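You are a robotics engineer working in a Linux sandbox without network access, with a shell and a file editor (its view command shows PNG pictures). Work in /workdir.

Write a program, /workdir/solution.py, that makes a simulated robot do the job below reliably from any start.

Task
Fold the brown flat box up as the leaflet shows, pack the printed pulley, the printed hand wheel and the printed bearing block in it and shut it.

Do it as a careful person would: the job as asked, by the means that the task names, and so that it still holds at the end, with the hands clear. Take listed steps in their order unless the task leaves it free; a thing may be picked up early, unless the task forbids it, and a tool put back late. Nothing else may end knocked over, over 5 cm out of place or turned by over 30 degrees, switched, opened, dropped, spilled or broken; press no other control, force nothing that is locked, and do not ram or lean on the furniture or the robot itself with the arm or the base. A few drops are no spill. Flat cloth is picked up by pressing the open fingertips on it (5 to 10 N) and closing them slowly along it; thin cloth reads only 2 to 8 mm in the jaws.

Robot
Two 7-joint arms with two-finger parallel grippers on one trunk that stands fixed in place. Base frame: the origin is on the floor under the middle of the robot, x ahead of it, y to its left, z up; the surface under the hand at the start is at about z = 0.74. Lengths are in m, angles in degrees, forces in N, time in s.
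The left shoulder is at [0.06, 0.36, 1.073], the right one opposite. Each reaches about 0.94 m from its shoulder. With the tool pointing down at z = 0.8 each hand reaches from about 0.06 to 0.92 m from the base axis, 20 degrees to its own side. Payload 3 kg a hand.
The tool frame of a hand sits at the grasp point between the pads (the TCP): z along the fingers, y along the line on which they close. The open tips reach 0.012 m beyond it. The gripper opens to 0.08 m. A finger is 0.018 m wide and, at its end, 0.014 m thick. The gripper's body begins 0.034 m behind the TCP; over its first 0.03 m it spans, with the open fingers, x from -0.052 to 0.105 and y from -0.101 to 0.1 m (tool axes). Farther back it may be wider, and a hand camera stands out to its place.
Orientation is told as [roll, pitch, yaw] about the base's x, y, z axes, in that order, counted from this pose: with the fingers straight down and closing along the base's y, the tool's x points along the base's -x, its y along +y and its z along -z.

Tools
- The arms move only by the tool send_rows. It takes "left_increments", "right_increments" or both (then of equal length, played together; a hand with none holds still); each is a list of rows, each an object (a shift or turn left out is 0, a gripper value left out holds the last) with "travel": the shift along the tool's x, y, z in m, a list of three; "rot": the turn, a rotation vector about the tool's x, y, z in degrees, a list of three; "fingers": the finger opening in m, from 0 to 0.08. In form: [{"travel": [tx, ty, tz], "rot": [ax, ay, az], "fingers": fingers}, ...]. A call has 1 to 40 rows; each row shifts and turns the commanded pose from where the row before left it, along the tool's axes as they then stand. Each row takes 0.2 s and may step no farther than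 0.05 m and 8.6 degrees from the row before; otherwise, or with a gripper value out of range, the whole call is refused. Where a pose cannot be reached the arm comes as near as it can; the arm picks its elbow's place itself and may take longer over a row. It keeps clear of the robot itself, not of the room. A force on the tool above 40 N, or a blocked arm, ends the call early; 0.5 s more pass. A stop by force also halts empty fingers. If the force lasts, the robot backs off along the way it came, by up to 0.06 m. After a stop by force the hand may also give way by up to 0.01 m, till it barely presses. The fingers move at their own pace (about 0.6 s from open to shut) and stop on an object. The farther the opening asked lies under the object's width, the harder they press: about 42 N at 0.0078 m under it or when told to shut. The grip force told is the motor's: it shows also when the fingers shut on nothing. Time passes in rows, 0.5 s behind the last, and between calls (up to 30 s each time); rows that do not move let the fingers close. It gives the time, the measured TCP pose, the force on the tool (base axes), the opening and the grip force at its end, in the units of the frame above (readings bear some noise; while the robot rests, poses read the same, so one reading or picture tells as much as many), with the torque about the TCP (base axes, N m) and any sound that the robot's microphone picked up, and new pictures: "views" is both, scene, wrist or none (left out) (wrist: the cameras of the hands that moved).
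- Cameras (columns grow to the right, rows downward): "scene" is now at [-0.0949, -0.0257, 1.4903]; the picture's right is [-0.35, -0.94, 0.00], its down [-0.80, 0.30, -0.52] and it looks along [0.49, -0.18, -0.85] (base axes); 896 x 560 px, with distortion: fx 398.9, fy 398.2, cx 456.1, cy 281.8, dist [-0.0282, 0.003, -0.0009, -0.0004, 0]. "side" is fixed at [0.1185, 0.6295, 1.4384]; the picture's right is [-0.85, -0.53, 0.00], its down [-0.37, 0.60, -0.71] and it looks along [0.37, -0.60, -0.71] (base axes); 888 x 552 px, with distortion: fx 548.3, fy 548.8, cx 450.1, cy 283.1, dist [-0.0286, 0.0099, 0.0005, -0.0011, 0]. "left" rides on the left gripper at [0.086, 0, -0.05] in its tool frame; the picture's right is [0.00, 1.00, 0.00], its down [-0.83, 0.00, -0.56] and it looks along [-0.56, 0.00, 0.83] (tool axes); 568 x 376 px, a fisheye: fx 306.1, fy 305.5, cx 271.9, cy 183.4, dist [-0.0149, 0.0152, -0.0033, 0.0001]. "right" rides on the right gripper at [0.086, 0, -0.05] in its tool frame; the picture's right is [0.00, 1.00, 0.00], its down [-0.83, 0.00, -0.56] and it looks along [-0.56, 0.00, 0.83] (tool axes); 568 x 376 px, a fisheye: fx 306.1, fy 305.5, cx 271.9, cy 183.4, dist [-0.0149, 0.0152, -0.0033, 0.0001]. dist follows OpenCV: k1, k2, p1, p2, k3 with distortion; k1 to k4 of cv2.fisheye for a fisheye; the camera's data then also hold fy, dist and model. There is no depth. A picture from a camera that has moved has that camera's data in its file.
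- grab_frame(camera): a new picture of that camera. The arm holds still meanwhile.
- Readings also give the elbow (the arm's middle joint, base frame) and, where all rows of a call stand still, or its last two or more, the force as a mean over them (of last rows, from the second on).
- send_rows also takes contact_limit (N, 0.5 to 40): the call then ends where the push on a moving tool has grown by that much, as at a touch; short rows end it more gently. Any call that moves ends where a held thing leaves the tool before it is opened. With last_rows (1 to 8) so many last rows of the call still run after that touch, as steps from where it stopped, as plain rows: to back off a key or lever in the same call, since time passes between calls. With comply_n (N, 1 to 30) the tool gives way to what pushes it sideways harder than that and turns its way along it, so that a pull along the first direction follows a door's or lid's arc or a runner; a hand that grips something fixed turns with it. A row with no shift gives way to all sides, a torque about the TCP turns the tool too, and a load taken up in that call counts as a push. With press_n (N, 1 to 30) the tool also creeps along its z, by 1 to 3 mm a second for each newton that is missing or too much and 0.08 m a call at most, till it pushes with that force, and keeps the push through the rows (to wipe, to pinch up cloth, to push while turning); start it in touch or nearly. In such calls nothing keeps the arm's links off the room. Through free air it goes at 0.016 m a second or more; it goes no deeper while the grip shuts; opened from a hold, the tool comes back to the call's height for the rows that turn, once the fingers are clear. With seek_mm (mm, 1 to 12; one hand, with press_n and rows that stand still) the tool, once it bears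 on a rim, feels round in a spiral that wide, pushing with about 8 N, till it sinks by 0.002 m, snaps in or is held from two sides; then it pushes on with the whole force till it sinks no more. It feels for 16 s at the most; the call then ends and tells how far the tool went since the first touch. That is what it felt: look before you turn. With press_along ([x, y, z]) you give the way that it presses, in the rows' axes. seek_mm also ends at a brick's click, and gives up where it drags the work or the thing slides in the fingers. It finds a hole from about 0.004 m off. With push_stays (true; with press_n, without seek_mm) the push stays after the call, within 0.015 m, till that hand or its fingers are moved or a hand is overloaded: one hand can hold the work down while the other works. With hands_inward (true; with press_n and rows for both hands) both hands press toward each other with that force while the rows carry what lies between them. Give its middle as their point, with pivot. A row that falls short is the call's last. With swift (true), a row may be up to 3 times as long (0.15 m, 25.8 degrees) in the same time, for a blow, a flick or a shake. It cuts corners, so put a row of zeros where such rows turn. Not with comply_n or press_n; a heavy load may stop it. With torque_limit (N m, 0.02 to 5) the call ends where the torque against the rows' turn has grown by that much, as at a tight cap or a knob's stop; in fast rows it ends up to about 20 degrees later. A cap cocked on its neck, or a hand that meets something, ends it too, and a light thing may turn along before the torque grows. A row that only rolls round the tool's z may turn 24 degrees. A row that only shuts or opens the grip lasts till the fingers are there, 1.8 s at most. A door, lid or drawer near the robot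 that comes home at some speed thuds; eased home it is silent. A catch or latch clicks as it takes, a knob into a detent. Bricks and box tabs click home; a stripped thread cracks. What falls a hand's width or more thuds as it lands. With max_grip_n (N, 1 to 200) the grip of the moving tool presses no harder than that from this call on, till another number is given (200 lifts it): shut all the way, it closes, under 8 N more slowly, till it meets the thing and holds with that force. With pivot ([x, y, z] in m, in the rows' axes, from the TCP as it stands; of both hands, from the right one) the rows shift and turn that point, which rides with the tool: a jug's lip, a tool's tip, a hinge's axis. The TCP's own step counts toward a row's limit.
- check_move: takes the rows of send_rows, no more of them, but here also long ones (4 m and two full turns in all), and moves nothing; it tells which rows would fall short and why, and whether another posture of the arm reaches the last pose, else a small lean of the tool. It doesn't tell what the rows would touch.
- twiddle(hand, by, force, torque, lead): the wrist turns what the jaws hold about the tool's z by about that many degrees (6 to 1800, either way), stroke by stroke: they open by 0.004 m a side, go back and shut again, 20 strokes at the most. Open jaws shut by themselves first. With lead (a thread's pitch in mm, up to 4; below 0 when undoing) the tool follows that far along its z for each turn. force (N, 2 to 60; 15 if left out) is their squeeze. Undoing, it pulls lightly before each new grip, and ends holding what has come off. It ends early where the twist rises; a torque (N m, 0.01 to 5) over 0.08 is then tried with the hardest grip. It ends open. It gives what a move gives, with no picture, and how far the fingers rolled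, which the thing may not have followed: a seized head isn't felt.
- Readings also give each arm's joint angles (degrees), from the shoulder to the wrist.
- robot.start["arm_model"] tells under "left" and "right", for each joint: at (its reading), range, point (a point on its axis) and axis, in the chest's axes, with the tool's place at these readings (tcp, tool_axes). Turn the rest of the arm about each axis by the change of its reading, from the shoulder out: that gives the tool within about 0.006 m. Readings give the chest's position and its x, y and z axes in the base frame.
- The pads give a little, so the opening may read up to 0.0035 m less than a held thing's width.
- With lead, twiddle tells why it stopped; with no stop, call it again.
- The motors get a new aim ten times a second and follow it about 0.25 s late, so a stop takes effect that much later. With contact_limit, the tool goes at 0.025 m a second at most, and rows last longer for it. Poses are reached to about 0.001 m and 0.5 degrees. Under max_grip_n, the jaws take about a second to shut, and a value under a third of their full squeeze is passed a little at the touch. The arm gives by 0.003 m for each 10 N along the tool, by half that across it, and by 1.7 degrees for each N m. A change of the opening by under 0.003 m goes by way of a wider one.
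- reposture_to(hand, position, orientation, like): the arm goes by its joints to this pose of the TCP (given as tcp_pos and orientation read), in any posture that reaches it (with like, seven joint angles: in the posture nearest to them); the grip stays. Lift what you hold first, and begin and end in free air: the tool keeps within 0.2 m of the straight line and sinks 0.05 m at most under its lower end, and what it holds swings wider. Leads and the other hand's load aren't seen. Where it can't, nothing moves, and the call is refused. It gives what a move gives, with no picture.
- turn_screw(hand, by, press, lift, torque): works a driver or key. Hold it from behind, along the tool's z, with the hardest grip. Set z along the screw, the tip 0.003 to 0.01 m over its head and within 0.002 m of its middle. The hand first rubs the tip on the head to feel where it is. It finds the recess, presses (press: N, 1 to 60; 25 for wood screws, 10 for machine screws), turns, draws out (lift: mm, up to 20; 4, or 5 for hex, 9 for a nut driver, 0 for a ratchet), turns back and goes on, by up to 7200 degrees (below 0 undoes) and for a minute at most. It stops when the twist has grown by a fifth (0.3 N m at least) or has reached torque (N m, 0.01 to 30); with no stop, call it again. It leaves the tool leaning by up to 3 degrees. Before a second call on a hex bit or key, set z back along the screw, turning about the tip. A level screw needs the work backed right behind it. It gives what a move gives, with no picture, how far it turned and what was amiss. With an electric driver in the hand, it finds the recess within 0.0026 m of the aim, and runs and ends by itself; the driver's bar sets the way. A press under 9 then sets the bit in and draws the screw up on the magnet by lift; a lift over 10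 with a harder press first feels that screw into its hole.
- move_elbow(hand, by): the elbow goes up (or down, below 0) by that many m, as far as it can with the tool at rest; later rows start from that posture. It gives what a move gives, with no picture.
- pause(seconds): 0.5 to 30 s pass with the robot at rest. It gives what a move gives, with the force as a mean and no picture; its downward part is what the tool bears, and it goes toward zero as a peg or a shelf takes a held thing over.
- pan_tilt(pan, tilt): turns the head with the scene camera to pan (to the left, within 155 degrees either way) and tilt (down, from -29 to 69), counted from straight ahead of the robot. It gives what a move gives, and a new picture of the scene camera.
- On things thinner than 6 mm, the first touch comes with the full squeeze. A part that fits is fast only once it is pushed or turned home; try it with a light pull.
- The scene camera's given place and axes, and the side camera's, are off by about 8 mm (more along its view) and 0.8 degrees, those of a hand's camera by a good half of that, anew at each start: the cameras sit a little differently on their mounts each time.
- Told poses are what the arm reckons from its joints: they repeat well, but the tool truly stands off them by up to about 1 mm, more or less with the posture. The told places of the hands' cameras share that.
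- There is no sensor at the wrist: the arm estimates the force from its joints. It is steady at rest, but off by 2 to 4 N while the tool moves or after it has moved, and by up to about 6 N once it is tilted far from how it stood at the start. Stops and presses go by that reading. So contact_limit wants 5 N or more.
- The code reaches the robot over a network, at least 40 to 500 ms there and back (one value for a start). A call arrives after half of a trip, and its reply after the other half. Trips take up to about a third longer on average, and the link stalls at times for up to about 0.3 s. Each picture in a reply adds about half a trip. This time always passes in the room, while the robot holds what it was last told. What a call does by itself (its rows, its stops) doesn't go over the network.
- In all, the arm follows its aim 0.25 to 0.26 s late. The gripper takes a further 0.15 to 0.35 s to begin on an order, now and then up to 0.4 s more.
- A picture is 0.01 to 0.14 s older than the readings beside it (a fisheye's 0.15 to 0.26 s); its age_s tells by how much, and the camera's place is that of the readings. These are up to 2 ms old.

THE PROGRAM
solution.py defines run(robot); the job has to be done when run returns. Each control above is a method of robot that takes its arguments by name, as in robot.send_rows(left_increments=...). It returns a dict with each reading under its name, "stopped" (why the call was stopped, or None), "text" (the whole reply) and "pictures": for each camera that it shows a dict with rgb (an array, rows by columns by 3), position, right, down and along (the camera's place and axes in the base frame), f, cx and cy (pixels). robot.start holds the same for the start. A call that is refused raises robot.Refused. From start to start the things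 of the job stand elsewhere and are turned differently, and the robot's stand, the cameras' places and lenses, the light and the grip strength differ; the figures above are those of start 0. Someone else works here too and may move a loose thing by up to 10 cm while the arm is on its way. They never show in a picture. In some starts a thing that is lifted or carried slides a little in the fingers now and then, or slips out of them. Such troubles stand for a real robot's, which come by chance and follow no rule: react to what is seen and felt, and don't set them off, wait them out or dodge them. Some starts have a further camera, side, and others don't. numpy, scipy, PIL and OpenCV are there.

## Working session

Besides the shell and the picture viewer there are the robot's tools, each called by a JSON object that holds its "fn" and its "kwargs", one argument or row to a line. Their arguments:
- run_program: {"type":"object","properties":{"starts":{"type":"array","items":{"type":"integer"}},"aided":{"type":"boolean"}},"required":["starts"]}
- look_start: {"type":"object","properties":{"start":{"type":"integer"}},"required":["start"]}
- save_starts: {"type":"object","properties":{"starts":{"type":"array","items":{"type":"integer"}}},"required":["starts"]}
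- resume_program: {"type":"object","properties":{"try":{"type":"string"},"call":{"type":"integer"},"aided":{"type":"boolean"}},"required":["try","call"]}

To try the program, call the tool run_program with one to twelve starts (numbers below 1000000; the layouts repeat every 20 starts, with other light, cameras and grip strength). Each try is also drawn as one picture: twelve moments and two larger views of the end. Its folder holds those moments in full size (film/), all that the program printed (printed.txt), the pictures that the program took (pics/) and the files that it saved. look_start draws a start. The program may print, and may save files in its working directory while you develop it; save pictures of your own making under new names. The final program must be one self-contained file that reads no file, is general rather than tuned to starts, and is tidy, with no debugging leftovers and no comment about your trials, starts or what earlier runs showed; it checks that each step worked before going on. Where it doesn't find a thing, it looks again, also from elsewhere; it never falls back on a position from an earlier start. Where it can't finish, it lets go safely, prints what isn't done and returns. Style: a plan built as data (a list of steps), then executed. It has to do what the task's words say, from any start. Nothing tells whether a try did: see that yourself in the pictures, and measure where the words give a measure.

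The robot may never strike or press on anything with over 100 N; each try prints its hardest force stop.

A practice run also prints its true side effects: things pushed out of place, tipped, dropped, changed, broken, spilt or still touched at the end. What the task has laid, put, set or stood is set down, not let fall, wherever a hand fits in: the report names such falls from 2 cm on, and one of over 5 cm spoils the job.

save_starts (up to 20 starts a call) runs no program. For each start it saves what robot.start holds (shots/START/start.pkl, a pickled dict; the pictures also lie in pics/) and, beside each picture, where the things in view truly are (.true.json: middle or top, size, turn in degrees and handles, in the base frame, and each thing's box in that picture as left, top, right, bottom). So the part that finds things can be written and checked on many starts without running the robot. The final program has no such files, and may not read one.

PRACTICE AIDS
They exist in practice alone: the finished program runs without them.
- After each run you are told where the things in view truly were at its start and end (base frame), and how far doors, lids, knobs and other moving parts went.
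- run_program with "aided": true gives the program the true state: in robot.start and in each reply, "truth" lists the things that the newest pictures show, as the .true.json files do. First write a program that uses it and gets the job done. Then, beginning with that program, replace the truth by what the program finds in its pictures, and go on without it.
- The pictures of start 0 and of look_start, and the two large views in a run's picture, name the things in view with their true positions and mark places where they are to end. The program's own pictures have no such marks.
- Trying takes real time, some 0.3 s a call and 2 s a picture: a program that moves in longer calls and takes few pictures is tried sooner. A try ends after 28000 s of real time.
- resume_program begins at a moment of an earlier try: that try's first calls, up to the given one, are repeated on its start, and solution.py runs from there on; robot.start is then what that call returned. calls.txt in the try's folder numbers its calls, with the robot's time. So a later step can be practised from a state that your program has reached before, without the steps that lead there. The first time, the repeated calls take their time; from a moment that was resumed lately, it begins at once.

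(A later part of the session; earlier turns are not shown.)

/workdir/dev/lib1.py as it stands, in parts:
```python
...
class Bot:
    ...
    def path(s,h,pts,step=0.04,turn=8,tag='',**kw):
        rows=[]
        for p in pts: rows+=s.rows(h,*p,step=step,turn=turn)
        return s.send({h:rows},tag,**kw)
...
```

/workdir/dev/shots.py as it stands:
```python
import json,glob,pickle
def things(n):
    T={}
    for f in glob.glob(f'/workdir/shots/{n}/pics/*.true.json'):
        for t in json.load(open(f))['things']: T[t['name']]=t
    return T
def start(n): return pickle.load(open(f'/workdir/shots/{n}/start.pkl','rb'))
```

```bash
cd /workdir; cat dev/steps_v1.py | sed -n 1,140p
```

```text
# ---------------------------------------------------------------- the box (its own frame)
DRY = False
CARD = 0.003
SIDE_X, SIDE_L, SIDE_Y = 0.0866, 0.0514, 0.0883
EAR_L = 0.058
END_Y = 0.0916
WING_X, WING_L = 0.082, 0.043
FLAP_Y, FLAP_L = 0.3157, 0.0423
GIVE = 0.00028              # m of give for each N
CLEAR = 0.13                # finger ends at this height pass over the folded tray
REST = {'left': pose(0.55, 0.5, 0.96, -90), 'right': pose(0.55, -0.3, 0.96, 90)}
POSTURE = {'left': [-16, 1, 0, 133, 0, 46, -106], 'right': [7, -1, 0, 136, 0, 45, -83]}
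AWAY = {'left': 1, 'right': -1}
OTHER = {'left': 'right', 'right': 'left'}


def lift_way(length, top, bite):
    """(outward, up) from a crease for a finger's lower edge that lifts a flat panel by friction on its rim."""
    way = []
    for a in np.linspace(0, top, 7)[1:]:
        r = length - np.interp(a, [0, 20, 50], [bite, bite + 0.0005, 0.002])
        way.append((r * cosd(a) + CARD / 2 * sind(a), r * sind(a) - CARD / 2 * cosd(a)))
    return way


def sweep_way(length, start, top, reach):
    """The same for a finger that pushes a panel which stands at an angle further over."""
    way = []
    for a in np.linspace(start, top, int((top - start) / 10) + 2):
        if a < 90:
            way.append((length * cosd(a) + CARD / 2 * sind(a) - 0.0015, np.clip(length * sind(a) - 0.007, 0.003, reach)))
        else:
            way.append((reach * cosd(a) + CARD / 2 * sind(a), CARD / 2 + reach * sind(a) - CARD / 2 * cosd(a)))
    return way


class Job:
    def __init__(self, robot):
        self.robot, self.arms = robot, Arms(robot)
        self.box = None

    # ---- moves in the box's frame
    def at(self, hand):
        return self.box.into(self.arms.aim[hand])

    def go(self, step=0.04, turn=8.0, options=None, tag='', **ways):
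        ways = {hand: [self.box.out(p) for p in poses] for hand, poses in ways.items()}
        stopped = self.arms.move(ways, step, turn, **(options or {}))
        for _ in range(3):
            if stopped and 'left the tool' in stopped:
                report(self.arms, self.box, ways, 'SLID')
                stopped = self.arms.move({hand: poses[-1:] for hand, poses in ways.items()}, step, turn, **(options or {}))
        if tag or stopped:
            report(self.arms, self.box, ways, tag)
        if 'out of reach' in self.arms.last['text'] or (stopped and ('contact_limit' not in (options or {}) or '40 N' in stopped)):
            raise Trouble('a move was cut short')
        return stopped

    def over(self, hand, goal, height=CLEAR):
        """The way up, across and down to just above a pose."""
        now = self.at(hand)
        top = max(height, goal[2])
        return [changed(now, z=max(now[2], top)), changed(goal, z=top), goal]

    def easy_yaw(self, hand, yaw):
        """Of a yaw and its opposite, the one nearer to the middle of the wrist's range, as the arm stands."""
        middle = self.at(hand)[3] - AWAY[hand] * (self.arms.joints(hand)[6] + 45)
        return middle + (yaw - middle + 90) % 180 - 90

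    def rest_pose(self, hand):
        return self.box.into(REST[hand])

    def rest(self, *hands):
        """Takes the hands up and out of the way, and the arms back to their usual posture."""
        self.go(**{h: [changed(self.at(h), z=max(CLEAR, self.at(h)[2])), self.rest_pose(h)] for h in hands}, tag='rest')
        for h in hands:
            if np.abs(self.arms.joints(h) - POSTURE[h]).max() > 12:
                self.arms.reposture(h, REST[h], POSTURE[h])

    def pin(self, hand, spot, newtons=27):
        """Presses the card on the table with the finger ends, and keeps on pressing."""
        self.arms.settle(hand)
        top = CARD + 0.5 * corner_drop(spot)
        self.go(**{hand: [changed(spot, z=CARD + corner_drop(spot) + 0.002)]}, step=0.02)
        idle, depth = self.arms.force(hand)[2], GIVE * newtons * 0.8
        for _ in range(4):
            self.go(**{hand: [changed(spot, z=top - depth)]}, step=0.004, tag='pin')
            lack = newtons - (self.arms.force(hand)[2] - idle)
            if abs(lack) < 2.5 or DRY:
                return
            depth += np.clip(GIVE * lack, -0.004, 0.004)
        raise Trouble('the card could not be held down')

    def unpin(self, hand):
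        return changed(self.at(hand), z=0.03)

    def push(self, hand, outward):
        """With what force a hand bears inward, from how far it is held back."""
        behind = self.box.into(self.arms.measured(hand)) - self.at(hand)
        return behind[:2] @ outward / GIVE

    def feel_table(self, hand, spot):
        """The table's height as this arm reckons it, from a light touch on the flat card."""
        self.go(**{hand: [changed(spot, z=CARD + 0.003)]}, step=0.015)
        self.arms.settle(hand)
        for depth in (0.0015, 0.003, 0.0045):
            self.go(**{hand: [changed(spot, z=CARD - depth)]}, step=0.0015, tag='feel')
            top = self.box.into(self.arms.measured(hand))[2]
            if top - (CARD - depth) > 0.0012 or DRY:
                return top - CARD
        raise Trouble('no card under the fingers')

    def lift_panel(self, hand, crease, outward, length, top, yaw, force=12):
        """Lifts a flat panel with the outer face of the shut fingers."""
        crease, outward = np.array(crease), np.array(outward, float)

        def finger(u, z):
            return pose(*(crease + outward * (u + FINGER_Y)), z, yaw)

        floor = self.feel_table(hand, finger(length - 0.012, 0)) + 0.0005
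        if DRY: floor = 0.0007
        self.go(**{hand: [finger(length - 0.012, 0.008)]})
        for attempt in range(4):
            self.go(**{hand: [finger(length + 0.004, 0.008), finger(length + 0.004, floor + 0.0015)]}, step=0.015)
            self.arms.settle(hand)
            self.go(**{hand: [finger(length + 0.004, floor)]}, step=0.001, tag='low')
            shift = 0.001
            for _ in range(4):
                self.go(**{hand: [finger(length + shift - GIVE * force, floor)]}, step=0.0012, tag='bite')
                lack = force - self.push(hand, outward)
                if abs(lack) < 2:
                    break
                shift -= GIVE * lack
            self.go(**{hand: [finger(u + shift, z + floor) for u, z in lift_way(length, top, GIVE * force)]}, step=0.003, tag='lift')
            held = self.push(hand, outward) > 3
            self.go(**{hand: [finger(length + 0.008, 0.03)]}, step=0.015, tag='off')
            if held or DRY:
                return
        raise Trouble('a panel could not be lifted')
```

```bash
cd /workdir; cat dev/fake.py; cat dev/t_fake2.py; cat dev/t_trace.py; cat dev/e6.py dev/e8.py dev/e4.py dev/e5.py; ls runs; nproc; free -g
```

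```text
"""offline dry run: kinematics, arm-arm clearance"""
import sys,pickle,json,numpy as np
sys.path.insert(0,'/workdir/dev')
from kin import *
R0=np.diag([-1.,1,-1])
class Refused(Exception): pass
CT=np.load('/workdir/dev/ctrl.npy').reshape(3,7,4)
def fore_hand(h,q):
    p,R,P,A=ARM[h].fk(q); W=P[4]; a5=A[4]*np.sign(A[4]@(W-P[3])); M=np.c_[a5,A[5],np.cross(a5,A[5])]
    return W+CT[:,:3,:3]@M.T,p+CT[:,3:,:3]@R.T
def ctrl_gap(G):
    return np.mean(np.minimum(*[(np.linalg.norm(G[a][0][:,:,None]-G[b][1][:,None],axis=3)-CT[:,:3,3,None]-CT[:,None,3:,3]).min((1,2)) for a,b in(('left','right'),('right','left'))]))
class Fake:
    Refused=Refused
    def __init__(s,n):
        s.start=pickle.load(open(f'/workdir/shots/{n}/start.pkl','rb')); s.q={};s.p={};s.R={};s.f={}
        T={}
        import glob
        for f in glob.glob(f'/workdir/shots/{n}/pics/*.true.json'):
            for t in json.load(open(f))['things']: T[t['name']]=t
        s.things=T; s.start['truth']=list(T.values())
        for h in('left','right'):
            s.q[h]=np.array(s.start[h+'_joint angles']); s.p[h]=np.array(s.start[h+'_tcp_pos']); s.R[h]=Rot.from_euler('xyz',s.start[h+'_orientation'],degrees=True).as_matrix()@R0; s.f[h]=0.08
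        s.t=0; s.reset(); s.S={h:ARM[h].spheres(s.q[h],0.08) for h in s.q}
    def reset(s): s.minc=(9,0,0); s.mina=9; s.minf=9; s.j6=99; s.sw=0; s.short=0; s.lim=99; s.leaf=9
    def reply(s):
        pass
        r={'clock':s.t,'stopped':None,'text':'','pictures':{c:None for c in('scene','side','left','right')}}
        for h in s.q:
            r[h+'_tcp_pos']=s.p[h].tolist(); r[h+'_orientation']=Rot.from_matrix(s.R[h]@R0).as_euler('xyz',degrees=True).tolist(); r[h+'_gripper_width']=s.f[h]; r[h+'_ft_force']=[0,0,0]; r[h+'_grasp_force']=0; r[h+'_ft_torque']=[0,0,0]; r[h+'_joint angles']=s.q[h].tolist()
        return r
    def leaflet_gap(s,S):
        t=s.things.get('box leaflet')
        if not t: return 9
        a=np.radians(t['yaw']); d=S[:,:2]-t['centre'][:2]; u=d@[np.cos(a),np.sin(a)]; v=d@[-np.sin(a),np.cos(a)]; z=S[:,2]-0.74
        # v: toward the back; sloping face from (-.0965,0) to (+.0965,.265)
        n=np.array([-.265,.193])/np.hypot(.265,.193); face=(v+.0965)*n[0]+z*n[1]
        return (np.max([face,np.abs(u)-.21,z-.265,-.0965-v],0)-S[:,3]).min()
    def send_rows(s,left_increments=None,right_increments=None,**kw):
        rows={h:r for h,r in(('left',left_increments),('right',right_increments)) if r}
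        n=len(next(iter(rows.values()))); assert 1<=n<=40
        for k in range(n):
            for h,r in rows.items():
                row=r[k]; tr=np.array(row.get('travel',[0,0,0.])); ro=np.array(row.get('rot',[0,0,0.]))
                assert np.linalg.norm(tr)<=.05 and np.linalg.norm(ro)<=8.6
                s.p[h]=s.p[h]+s.R[h]@tr; s.R[h]=s.R[h]@Rot.from_rotvec(ro,degrees=True).as_matrix(); s.f[h]=row.get('fingers',s.f[h])
                if row:
                    s.q[h],e,er=ARM[h].ik(s.q[h],s.p[h],s.R[h]); s.short=max(s.short,e+er*.003); s.S[h]=ARM[h].spheres(s.q[h],s.f[h])
                    m=np.minimum(s.q[h]-ARM[h].rng[:,0],ARM[h].rng[:,1]-s.q[h]); s.lim=min(s.lim,m.min()); s.j6=min(s.j6,s.q[h][5]); s.leaf=min(s.leaf,s.leaflet_gap(s.S[h]))
            c=clearance(s.S['left'],s.S['right'])
            if c[0]<s.minc[0]: s.minc=(c[0],c[1],c[2],s.S['left'][c[1],2]-.74)
            NH=len(hand_spheres(0)); L,Rr=s.S['left'],s.S['right']
            s.mina=min(s.mina,clearance(L[:-NH],Rr)[0],clearance(L,Rr[:-NH])[0])
            G={h:fore_hand(h,s.q[h]) for h in s.q}
            s.minf=min(s.minf,ctrl_gap(G))
            s.t+=.2
        s.t+=.8
        return s.reply()
    def reposture_to(s,hand,position,orientation,like):
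        h=hand; s.p[h]=np.array(position); s.R[h]=Rot.from_euler('xyz',orientation,degrees=True).as_matrix()@R0
        s.q[h]=ARM[h].ik(like,s.p[h],s.R[h],100)[0]; s.S[h]=ARM[h].spheres(s.q[h],s.f[h]); s.t+=3; return s.reply()
    def pause(s,seconds): s.t+=seconds; return s.reply()
    def grab_frame(s,camera): return s.reply()
    def pan_tilt(s,pan,tilt): return s.reply()
    def summary(s):
        o='c%3.0f a%3.0f f%3.0f s%2.0f j%2.0f w%3.0f'%(s.minc[0]*1000,s.mina*1000,s.minf*1000,s.short*1000,s.lim,s.j6)+(' L%.0f'%(s.leaf*1000) if s.leaf<.03 else ''); s.reset(); return o

def nominal(h,p,sw,axes_of):
    from scipy.optimize import least_squares
    R=axes_of(p); tcp=p[:3]-0.012*R[:,2]; A=ARM[h]; s=1 if h=='left' else -1
    q=np.array([0,20,0,120,0,50,-90.])
    for w in np.linspace(0,sw,4):
        def res(q):
            pc,Rc,P,_=A.fk(q); S=P[1]; W=P[4]; E=P[3]; u=(W-S)/np.linalg.norm(W-S); e=E-S; e-=u*(e@u); e/=np.linalg.norm(e)
            lat=np.cross([0,0,1],u); lat/=np.linalg.norm(lat)
            return np.r_[pc-tcp,Rot.from_matrix(R@Rc.T).as_rotvec(),0.3*(s*e@lat-np.sin(np.radians(w)))]
        q=least_squares(res,q+.01,x_scale=50,diff_step=1e-4).x
    return q.round(0)
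import sys,os; sys.path.insert(0,'/workdir/dev'); os.chdir('/tmp')
from fake import Fake,nominal
src=''.join(open('/workdir/dev/'+f).read() for f in('core.py','dbg.py','steps.py'))
exec(src); DRY=True
snap=lambda *a,**k:None
for sw in eval(sys.argv[1]):
  if sw is not None:
    for h in HANDS: POSTURE[h]=nominal(h,REST[h],sw,axes_of)
    print('swivel',sw,POSTURE)
  for x,y in eval(os.environ.get("XY","((.37,.03),(.4,.12),(.37,.24),(.46,.13),(.5,.05),(.5,.22))")):
    f=Fake(2); f.things.pop('box leaflet',None); T=Truth(); r=Spy(f); j=Job(r); j.box=Frame(x,y,0)
    print('%.2f %.2f'%(x,y),end=' ')
    for c in sys.argv[2:]:
        for h in HANDS: j.arms.reposture(h,REST[h],POSTURE[h])
        f.reset(); exec(c); print(f.summary(),end='|')
    print()
"""dry run with per-call clearance: XY=(x,y) python3 dev/t_trace.py 'j.step()'"""
import sys,os; sys.path.insert(0,'/workdir/dev'); os.chdir('/tmp')
from fake import Fake,nominal
src=''.join(open('/workdir/dev/'+f).read() for f in('core.py','dbg.py','steps.py'))
exec(src); DRY=True
snap=lambda *a,**k:None
x,y=eval(os.environ.get("XY","(.47,-.08)"))
f=Fake(2); f.things.pop('box leaflet',None); T=Truth(); r=Spy(f); j=Job(r); j.box=Frame(x,y,0)
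for h in HANDS: j.arms.reposture(h,REST[h],POSTURE[h])
f.reset()
def report(arms,fr,hands,tag=''):
    mc=f.minc; print('%-8s'%tag,f.summary(),mc[1:3],*[h[0]+f1(arms.joints(h)) for h in hands])
for c in sys.argv[1:]: exec(c)

def run(robot):
    robot,j=begin(robot); snap(robot,'scene'); j.box=T.frame()
    j.fold_far_wing(150); snap(robot,'scene'); j.box=T.frame()
    j.fold_near_wing(154); snap(robot,'scene'); j.box=T.frame()
    j.fold_flap(114); snap(robot,'scene','side'); report(j.arms,j.box,[])

def run(robot):
    robot,j=begin(robot); snap(robot,'scene'); j.box=T.frame()
    j.raise_lid(); j.lean_lid(); snap(robot,'scene'); j.tuck_flap()
    j.arms.pause(6); snap(robot,'right')
    j.go(left=[raised(j.at('left'),0.012)],step=0.002,tag='ease')
    j.go(left=[raised(j.at('left'),0.1)],step=0.01,tag='off'); snap(robot,'right','scene'); j.arms.pause(10); report(j.arms,j.box,[])

def run(robot):
    robot,j=begin(robot); snap(robot,'scene'); j.box=T.frame()
    j.peek('right',0,-0.06,0.2); j.rest('left','right')
    j.fold_front()
    j.peek('right',0,-0.06,0.15)
    j.rest('right')
    snap(robot,'side','scene')

def run(robot):
    robot,j=begin(robot); snap(robot,'right'); j.box=T.frame()
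    def P(z): return pose(0,-0.088,z,90,(0,0),0)
    def A(): log('    ',T.ang['fw'],T.ang['top'],T.ang['in'])
    j.go(right=[P(0.1),P(0.06)],step=0.02,tag='down'); A()
    for z in (0.053,0.050,0.047,0.045):
        j.go(right=[P(z)],step=0.002,tag='press'); A()
    j.arms.pause(2); A()
    j.go(right=[P(0.06),P(0.1)],step=0.01,tag='up'); A()
    j.peek('right',0,0.04,0.08)
    j.rest('right')
002_start0
003_start0
004_start0
005_start0
006_start0
007_start0
008_start0
009_start0
010_start0
011_start10
012_start2
013_start2
014_start2
015_start2
016_start2
017_start2
018_start2
019_start2
020_start2
021_start2
022_start2
023_start2
024_start2
025_start2
026_start2
027_start2
028_start2
029_start2
030_start2
031_start2
032_start2
033_start2
034_start2
035_start2
036_start2
037_start2
038_start2
039_start2
040_start2
041_start2
042_start2
2
               total        used        free      shared  buff/cache   available
Mem:               3           0           3           0           0           3
Swap:              0           0           0
```

```bash
cd /workdir; cat dev/e1.py dev/e2.py dev/e3.py dev/e9.py | cut -c1-220; sed -n 140,160p dev/steps_v1.py; cut -c1-200 runs/015_start2/log.txt | head -70
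```

```text
def run(robot):
    b=Bot(robot,[0.456,0.218],-20)
    RL=rpy(0,0,-90); RR=rpy(0,0,90)
    # survey pictures
    b.send({'left':b.rows('left',[-0.05,0.25,0.25],rpy(0,0,-20),0.08),'right':b.rows('right',[0.0,-0.35,0.25],rpy(0,0,20),0.08)})
    b.look('scene')
    for h,yaw,cam in (('left',0,[-0.06,0.12,0.26]),('left',-90,[0,0.2,0.24]),('left',-90,[0,0.42,0.24]),('right',0,[-0.06,-0.06,0.26]),('right',90,[0,-0.15,0.24])):
        R=rpy(0,0,yaw)@rot('y',18)
        b.go(h,np.array(cam)-R@np.array([0.086,0,-0.062]),R); b.look(h)
    b.go('right',[0,-0.25,0.1],RR)
    # one hand: drag and twist
    b.go('left',[0,0.0,0.008],RL)
    b.send({'left':[{}]*3},press_n=6,tag='press')
    b.cmd['left']=b.pose('left'); z=b.tip('left')[2]
    b.go('left',[-0.03,0.0,z],RL,step=0.008,press_n=6,tag='drag')
    b.cmd['left']=b.pose('left'); z=b.tip('left')[2]
    b.go('left',[-0.03,0.0,z],rpy(0,0,-80),turn=3,press_n=6,tag='twist')
    b.go('left',[-0.03,0.0,0.05],rpy(0,0,-80))
    # two hands
    b.send({'left':b.rows('left',[0,0.25,0.05],RL,0.04),'right':b.rows('right',[-0.03,-0.05,0.05],RR,0.04)})
    b.send({'left':b.rows('left',[0,0.25,0.006],RL),'right':b.rows('right',[-0.03,-0.05,0.006],RR)})
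    b.send({'left':[{}]*3,'right':[{}]*3},press_n=6,tag='press2')
    for h in('left','right'): b.cmd[h]=b.pose(h)
    Q=rot('z',12)
    tl=Q@np.array([0.03,0.3,0])+[-0.05,-0.05,b.tip('left')[2]]; tr=np.array([-0.05,-0.05,b.tip('right')[2]])
    b.send({'left':b.rows('left',tl,Q@RL,n=10),'right':b.rows('right',tr,Q@RR,n=10)},press_n=6,tag='drag2')
    for h in('left','right'): b.cmd[h]=b.pose(h)
    b.send({'left':b.rows('left',tl+[0,0,0.1],Q@RL),'right':b.rows('right',tr+[0,0,0.1],Q@RR)},tag='up')
    b.look('left','side')
    b.last=robot.move_elbow(hand='left',by=-0.08); b.report(['left'],'elbow')
    b.go('left',tl+[0.1,-0.05,0.1],Q@RL); b.go('left',tl+[-0.1,0.0,0.1],Q@RL)
    b.look('scene')

def run(robot):
    robot=Spy(robot); j=Job(robot); j.box=T.frame()
    j.go(left=[j.rest_pose('left')],right=[j.rest_pose('right')])
    snap(robot,'scene')
    j.box=T.frame()
    j.fold_side(-1,'right')
    snap(robot,'scene'); j.box=T.frame()
    j.shift_box(Frame(.46,.13,0),'left',T.ang['Ls'])
    j.go(left=[j.rest_pose('left')],right=[j.rest_pose('right')])
    snap(robot,'scene'); j.box=T.frame()
    j.fold_side(1,'left')
    snap(robot,'scene')

def run(robot):
    robot=Spy(robot); j=Job(robot); snap(robot,'scene'); j.box=T.frame()
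    j.fold_ears('right')
    snap(robot,'scene')
    j.fold_ears('left')
    snap(robot,'scene','side')

def run(robot):
    robot,j=begin(robot); snap(robot,'scene')
    j.go(left=[j.on_lid(45,0.125)],step=0.008,tag='lid45')
    p=j.at('right'); j.go(right=[raised(p,0.015),changed(p,y=-0.16,z=0.09)],step=0.015,tag='leave')
    j.go(right=[pose(0,-0.22,0.10,90,(0,-30),0.08)])
    for a in (40,35,30,25,20,15,10,5,0):
        j.go(left=[j.on_lid(a,0.125,10)],step=0.004,tag='lid%d'%a)
        if a in (30,15,0): snap(robot,'right','scene')
        if j.felt('left')[2]>18: break
    j.arms.pause(8)
    j.go(left=[raised(j.at('left'),0.01)],step=0.002,tag='ease')
    j.go(left=[raised(j.at('left'),0.1)],step=0.005,tag='off'); snap(robot,'right','scene'); j.arms.pause(5); report(j.arms,j.box,[])
        raise Trouble('a panel could not be lifted')

    def sweep_panel(self, hand, crease, outward, length, start, top, reach, yaw, lean=(0, 0), hold=6, face=FINGER_Y):
        """Pushes a lifted panel over and holds it there until the crease has set."""
        crease, outward = np.array(crease), np.array(outward, float)

        def finger(u, z):
            p = pose(*(crease + outward * (u + face)), z, yaw, np.array(lean) * np.interp(u, [0.01, 0.035], [1, 0]))
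            return raised(p, corner_drop(p))

        way = sweep_way(length, start, top, reach)
        self.go(**{hand: [finger(length + 0.008, 0.04), finger(length + 0.006, way[0][1])]}, step=0.02)
        self.arms.settle(hand)
        self.go(**{hand: [finger(u, z) for u, z in way]}, step=0.008, tag='sweep')
        if hold:
            self.arms.pause(hold)
        back = [finger(u, z) for u, z in way[::-1] if u < 0.015]
        self.go(**{hand: back + [finger(0.04, way[-1][1] + 0.01), finger(0.05, 0.06)]}, step=0.015, tag='back')

    def fold_side(self, sx, hand):
        holder, s = OTHER[hand], AWAY[hand]
c3 t8 over L[24.6 45.1 30.5] e[-0.4 0.1 0.5] F[0 -2 2] R[-158.2 -40.1 100.6] e[-0.2 -0.1 0.6] F[-2 -0 -0]  | box=[0 0 0] y0 t0
c5 t9 pin L[25.1 44.5 5.8] e[0.1 -0.5 6.6] F[-4 1 20]  | 
c6 t10 pin L[25.1 44.5 5.7] e[0.1 -0.5 8.3] F[-5 2 25]  | 
c9 t14 feel R[-129.4 -18.2 3.4] e[0.1 -0.2 1.9] F[-1 -0 2]  | 
c12 t17 low R[-154.7 -18.3 1.7] e[0.8 -0.3 0.6] F[-1 -0 1]  | 
c13 t19 bite R[-150.8 -18.2 1.2] e[-1.7 -0.2 0.1] F[-8 0 2]  | 
c14 t20 bite R[-150.5 -18.3 1.2] e[-3.1 -0.3 0.1] F[-12 -1 4]  | 
c15 t24 lift R[-126.7 -18.4 42.6] e[0.2 -0.4 0.4] F[-1 -1 1]  | Ls=17 box=[1 -0 0] y0 t0
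c16 t25 off R[-159.2 -18.6 45.6] e[0.3 -0.6 0.6] F[-1 -0 0]  | 
c18 t27 low R[-155.0 -17.6 1.0] e[0.5 0.4 -0.1] F[-0 -2 2]  | 
c19 t29 bite R[-148.7 -17.7 1.2] e[0.5 0.3 0.1] F[-0 -2 2]  | 
c20 t30 bite R[-146.8 -17.4 1.5] e[-1.5 0.6 0.4] F[-5 -2 3]  | 
c21 t31 bite R[-146.0 -17.7 1.4] e[-2.6 0.3 0.3] F[-7 -3 4]  | 
c22 t32 bite R[-145.5 -17.8 1.4] e[-2.9 0.2 0.3] F[-9 -3 4]  | 
c23 t36 lift R[-124.1 -18.4 40.2] e[-2.0 -0.4 -2.0] F[-4 -0 -2]  | Ls=60 box=[2 -1 0] y0 t0
c24 t37 off R[-159.8 -18.5 45.1] e[-0.3 -0.5 0.1] F[-1 -1 -1]  | Ls=27
c26 t43 sweep R[-66.1 -65.7 30.5] e[0.0 0.3 4.3] F[-5 0 7]  | Lbe=-4 Lfe=-4 Ls=137 box=[3 -1 0] y1 t0
c29 t54 back R[-125.1 -66.9 131.1] e[0.0 -0.9 0.4] F[-1 -2 1]  | Lbe=-1 Lfe=-1 Ls=81
c30 t58 rest L[-0.4 269.7 200.0] e[-0.4 -0.3 0.0] F[0 0 -0] R[1.2 -269.9 200.1] e[1.2 0.1 0.1] F[-0 -1 1]  | box=[2 -1 0] y1 t0
c32 t60 over L[-100.4 39.5 87.6] e[-0.2 -0.5 -0.6] F[1 -0 1] w35.0  | box=[0 0 0] y0 t0
c33 t62 down L[-91.0 39.7 28.7] e[-0.2 -0.3 0.5] F[-0 0 0] w35.0  | 
c34 t63 grip L[-90.7 39.8 28.5] e[0.1 -0.2 0.3] F[0 0 -0] w2.8  | box=[0 1 1] y0 t0
c35 t65 slide L[-90.7 39.9 28.4] e[0.1 -0.1 0.3] F[2 -2 2] w2.5  | box=[1 1 1] y0 t0
c36 t66 open L[-90.8 40.0 28.4] e[-0.0 -0.0 0.3] F[2 -2 2] w34.5  | 
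c37 t68 up L[-100.7 40.2 130.5] e[-0.5 0.2 0.5] F[1 -2 -2] w34.5  | 
c40 t74 over R[-24.9 -44.7 30.7] e[0.1 0.3 0.7] F[0 1 -0] L[158.3 40.7 100.2] e[0.3 0.7 0.2] F[2 0 0]  | box=[0 0 1] y0 t0
c42 t76 pin R[-24.9 -45.0 6.0] e[0.1 -0.0 6.8] F[-2 -5 17]  | box=[0 0 0] y0 t0
c43 t76 pin R[-24.9 -45.0 5.9] e[0.1 -0.0 8.3] F[-3 -5 21]  | 
c46 t80 feel L[129.7 18.3 3.0] e[0.2 0.3 1.5] F[-0 1 5]  | 
c49 t83 low L[155.2 18.0 1.1] e[-0.3 0.0 0.4] F[1 1 2]  | 
c50 t85 bite L[149.5 18.0 1.1] e[0.3 0.0 0.4] F[4 -1 1]  | 
c51 t86 bite L[148.7 18.8 1.1] e[2.6 0.8 0.4] F[10 1 1]  | box=[-1 0 0] y0 t0
c52 t87 bite L[148.5 19.0 1.2] e[3.2 1.0 0.5] F[10 0 1]  | box=[-1 0 0] y1 t0
c53 t91 lift L[124.6 17.9 41.7] e[-0.2 -0.1 -0.1] F[2 -1 -0]  | Rs=15
c54 t92 off L[159.3 18.1 45.3] e[-0.2 0.1 0.3] F[1 -1 -1]  | 
c56 t94 low L[155.9 17.3 1.2] e[0.4 -0.7 0.5] F[1 0 1]  | 
c57 t96 bite L[149.0 17.7 0.3] e[-0.2 -0.3 -0.4] F[1 -1 1]  | 
c58 t97 bite L[146.5 17.8 1.2] e[0.9 -0.2 0.5] F[3 -1 0]  | 
c59 t98 bite L[145.3 17.8 2.0] e[2.2 -0.2 1.3] F[8 -2 1]  | Rs=17 box=[-2 0 0] y1 t0
c60 t99 bite L[145.1 17.9 2.0] e[3.2 -0.1 1.3] F[8 0 2]  | 
c61 t103 lift L[122.6 17.6 41.1] e[1.2 -0.4 -0.7] F[5 1 -3]  | Rs=61 box=[-2 1 0] y1 t0
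c62 t105 off L[159.7 16.9 44.8] e[0.2 -1.1 -0.2] F[0 -1 -1]  | Rs=27
c64 t111 sweep L[66.8 66.5 30.3] e[0.7 0.5 4.1] F[3 0 7]  | Rbe=-2 Rfe=-2 Rs=135 box=[-3 1 0] y2 t0
c67 t121 back L[124.2 66.0 131.7] e[-0.9 0.0 1.0] F[0 -1 1]  | Rs=80
c68 t125 rest R[0.0 -270.4 199.7] e[0.0 -0.4 -0.3] F[1 0 -0] L[0.3 270.5 200.3] e[0.3 0.5 0.3] F[0 0 0]  | 
```

View /workdir/start0/pics/000_scene.png

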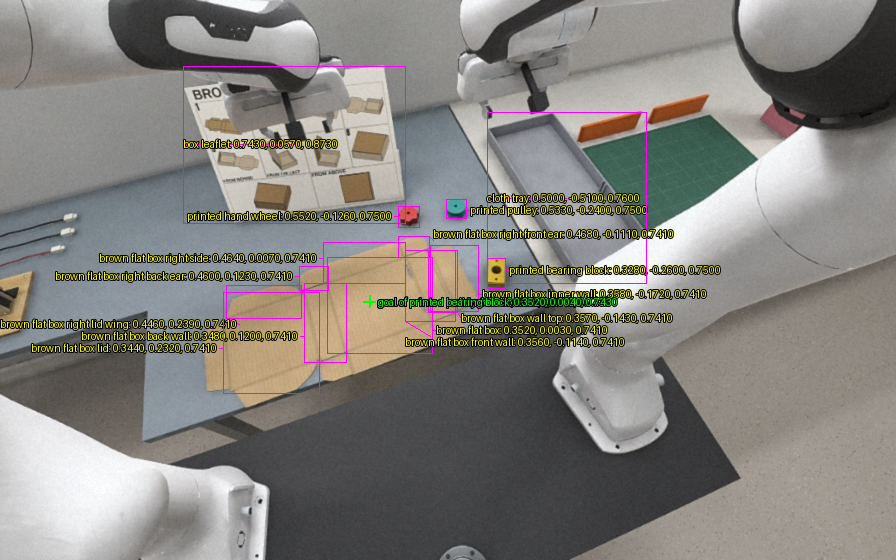

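```bash
cd /workdir; cat > /tmp/lay.py <<'E'
import sys; sys.path.insert(0,'/workdir/dev')
from shots import *
for n in range(20):
    T=things(n); b=T['brown flat box']; s=start(n)
    def P(k): 
        t=T.get(k); return '(%.2f %.2f %4.0f)'%(t['centre'][0],t['centre'][1],t['yaw']) if t else '      -       '
    print(n,'box',P('brown flat box'),'leaf',P('box leaflet'),'pul',P('printed pulley'),'wh',P('printed hand wheel'),'bl',P('printed bearing block'),'side' in s['pictures'], [ (k,[round(x,2) for x in t['centre'][:2]]) for k,t in T.items() if not k.startswith(('brown','printed','box leaf'))])
print(things(0)['box leaflet'])
print(things(0)['brown flat box'])
print(things(0)['printed pulley'])
E
python3 /tmp/lay.py | cut -c1-260; cat dev/montage.py
```

```text
0 box (0.35 0.00    2) leaf (0.74 0.06 -101) pul (0.53 -0.24   66) wh (0.55 -0.13 -145) bl (0.33 -0.26  156) True [('cloth tray', [0.5, -0.51])]
1 box (0.53 0.08   32) leaf       -        pul (0.72 -0.21   57) wh (0.57 -0.24  -73) bl (0.54 -0.16   73) True [('cloth tray', [0.65, -0.46])]
2 box (0.47 0.12   25) leaf       -        pul (0.41 -0.15   15) wh (0.56 -0.13  149) bl (0.70 -0.12   -3) True [('cloth tray', [0.6, -0.36])]
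3 box (0.40 0.12    6) leaf (0.76 0.16  -93) pul (0.31 -0.06  125) wh (0.35 -0.17  -12) bl (0.58 -0.11  -42) True [('cloth tray', [0.55, -0.36])]
4 box (0.52 0.10   -8) leaf       -        pul (0.40 -0.26  -48) wh (0.51 -0.19  146) bl (0.72 -0.09   88) True [('cloth tray', [0.6, -0.46])]
5 box (0.56 0.12    6) leaf (0.88 0.14  -80) pul (0.66 -0.20  -30) wh (0.56 -0.20  151) bl (0.43 -0.11  -19) True []
6 box (0.47 0.16   23) leaf (0.75 0.26  -84) pul (0.47 -0.10 -101) wh (0.62 -0.12  -46) bl (0.38 -0.17  -99) True [('cloth tray', [0.55, -0.41])]
7 box (0.40 0.26    2) leaf (0.70 0.28  -88) pul (0.32 -0.15   18) wh (0.40 -0.07   58) bl (0.50 -0.02  -43) True []
8 box (0.47 0.15   -4) leaf (0.74 0.33  -91) pul (0.32 -0.02 -141) wh (0.45 -0.10   96) bl (0.61 -0.07 -101) True [('cloth tray', [0.55, -0.36])]
9 box (0.42 0.12   10) leaf (0.77 0.29 -107) pul (0.61 -0.10  -88) wh (0.49 -0.20  -50) bl (0.67 -0.01  104) True [('cloth tray', [0.55, -0.36])]
10 box (0.46 0.22  -20) leaf (0.84 0.23  -85) pul (0.37 -0.08    8) wh (0.64 -0.06  177) bl (0.51 -0.04  -58) True [('cloth tray', [0.55, -0.36])]
11 box (0.50 0.07   23) leaf       -        pul (0.50 -0.21   12) wh (0.64 -0.23  -98) bl (0.63 -0.16  180) True [('cloth tray', [0.6, -0.46])]
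12 box (0.41 0.18   12) leaf (0.81 0.20  -82) pul (0.36 -0.19 -153) wh (0.46 -0.19 -171) bl (0.55 -0.09  -57) True [('cloth tray', [0.55, -0.41])]
13 box (0.58 0.02  -14) leaf (0.88 0.11  -92) pul (0.43 -0.23 -163) wh (0.54 -0.25   37) bl (0.73 -0.23   48) True [('cloth tray', [0.65, -0.46])]
14 box (0.51 0.09   19) leaf       -        pul (0.40 -0.14  107) wh (0.51 -0.17    3) bl (0.64 -0.16  139) True [('cloth tray', [0.55, -0.41])]
15 box (0.53 0.22   29) leaf       -        pul (0.45 -0.06   36) wh (0.53 -0.15   12) bl (0.61 -0.09  -23) True [('cloth tray', [0.65, -0.36])]
16 box (0.44 0.07   -8) leaf (0.82 0.06  -99) pul (0.60 -0.20   79) wh (0.49 -0.21  126) bl (0.36 -0.19   83) True [('cloth tray', [0.55, -0.46])]
17 box (0.54 0.05   -6) leaf (0.82 0.16  -97) pul (0.49 -0.20   79) wh (0.33 -0.04   79) bl (0.32 -0.22 -141) True [('cloth tray', [0.55, -0.41])]
18 box (0.40 0.24    6) leaf       -        pul (0.56 -0.14 -159) wh (0.37 -0.09  -14) bl (0.33 -0.18   -1) True []
19 box (0.47 0.15    4) leaf (0.80 0.34  -90) pul (0.41 -0.11  156) wh (0.66 -0.16  -15) bl (0.67 -0.05  145) True [('cloth tray', [0.6, -0.36])]
{'name': 'box leaflet', 'centre': [0.743, 0.057, 0.873], 'size': [0.42, 0.193, 0.265], 'yaw': -101.0, 'tilt': 0, 'foot_top_z': [0.74, 1.005], 'box': [54, 113, 469, 374]}
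{'name': 'brown flat box', 'centre': [0.352, 0.003, 0.741], 'size': [0.173, 0.183, 0.003], 'yaw': 2.0, 'tilt': 0, 'foot_top_z': [0.74, 0.743], 'box': [96, -160, 352, -26]}
{'name': 'printed pulley', 'centre': [0.533, -0.24, 0.75], 'size': [0.048, 0.048, 0.02], 'yaw': 66.0, 'tilt': 0, 'foot_top_z': [0.74, 0.76], 'box': [23, 36, 69, 86]}
import sys, cv2, numpy as np
def montage(files, out, cols=3, scale=1.0, labels=None):
    ims=[cv2.imread(f) if isinstance(f,str) else f for f in files]
    ims=[cv2.resize(i,None,fx=scale,fy=scale,interpolation=cv2.INTER_AREA if scale<1 else cv2.INTER_CUBIC) for i in ims]
    h=max(i.shape[0] for i in ims); w=max(i.shape[1] for i in ims)
    rows=(len(ims)+cols-1)//cols
    M=np.zeros((rows*h,cols*w,3),np.uint8)
    for k,i in enumerate(ims):
        r,c=divmod(k,cols)
        M[r*h:r*h+i.shape[0],c*w:c*w+i.shape[1]]=i
        if labels: cv2.putText(M,str(labels[k]),(c*w+5,r*h+20),0,0.6,(0,255,255),2)
    cv2.imwrite(out,M)
if __name__=='__main__':
    montage(sys.argv[4:],sys.argv[1],int(sys.argv[2]),float(sys.argv[3]),[f.split('/')[-1] for f in sys.argv[4:]])
```

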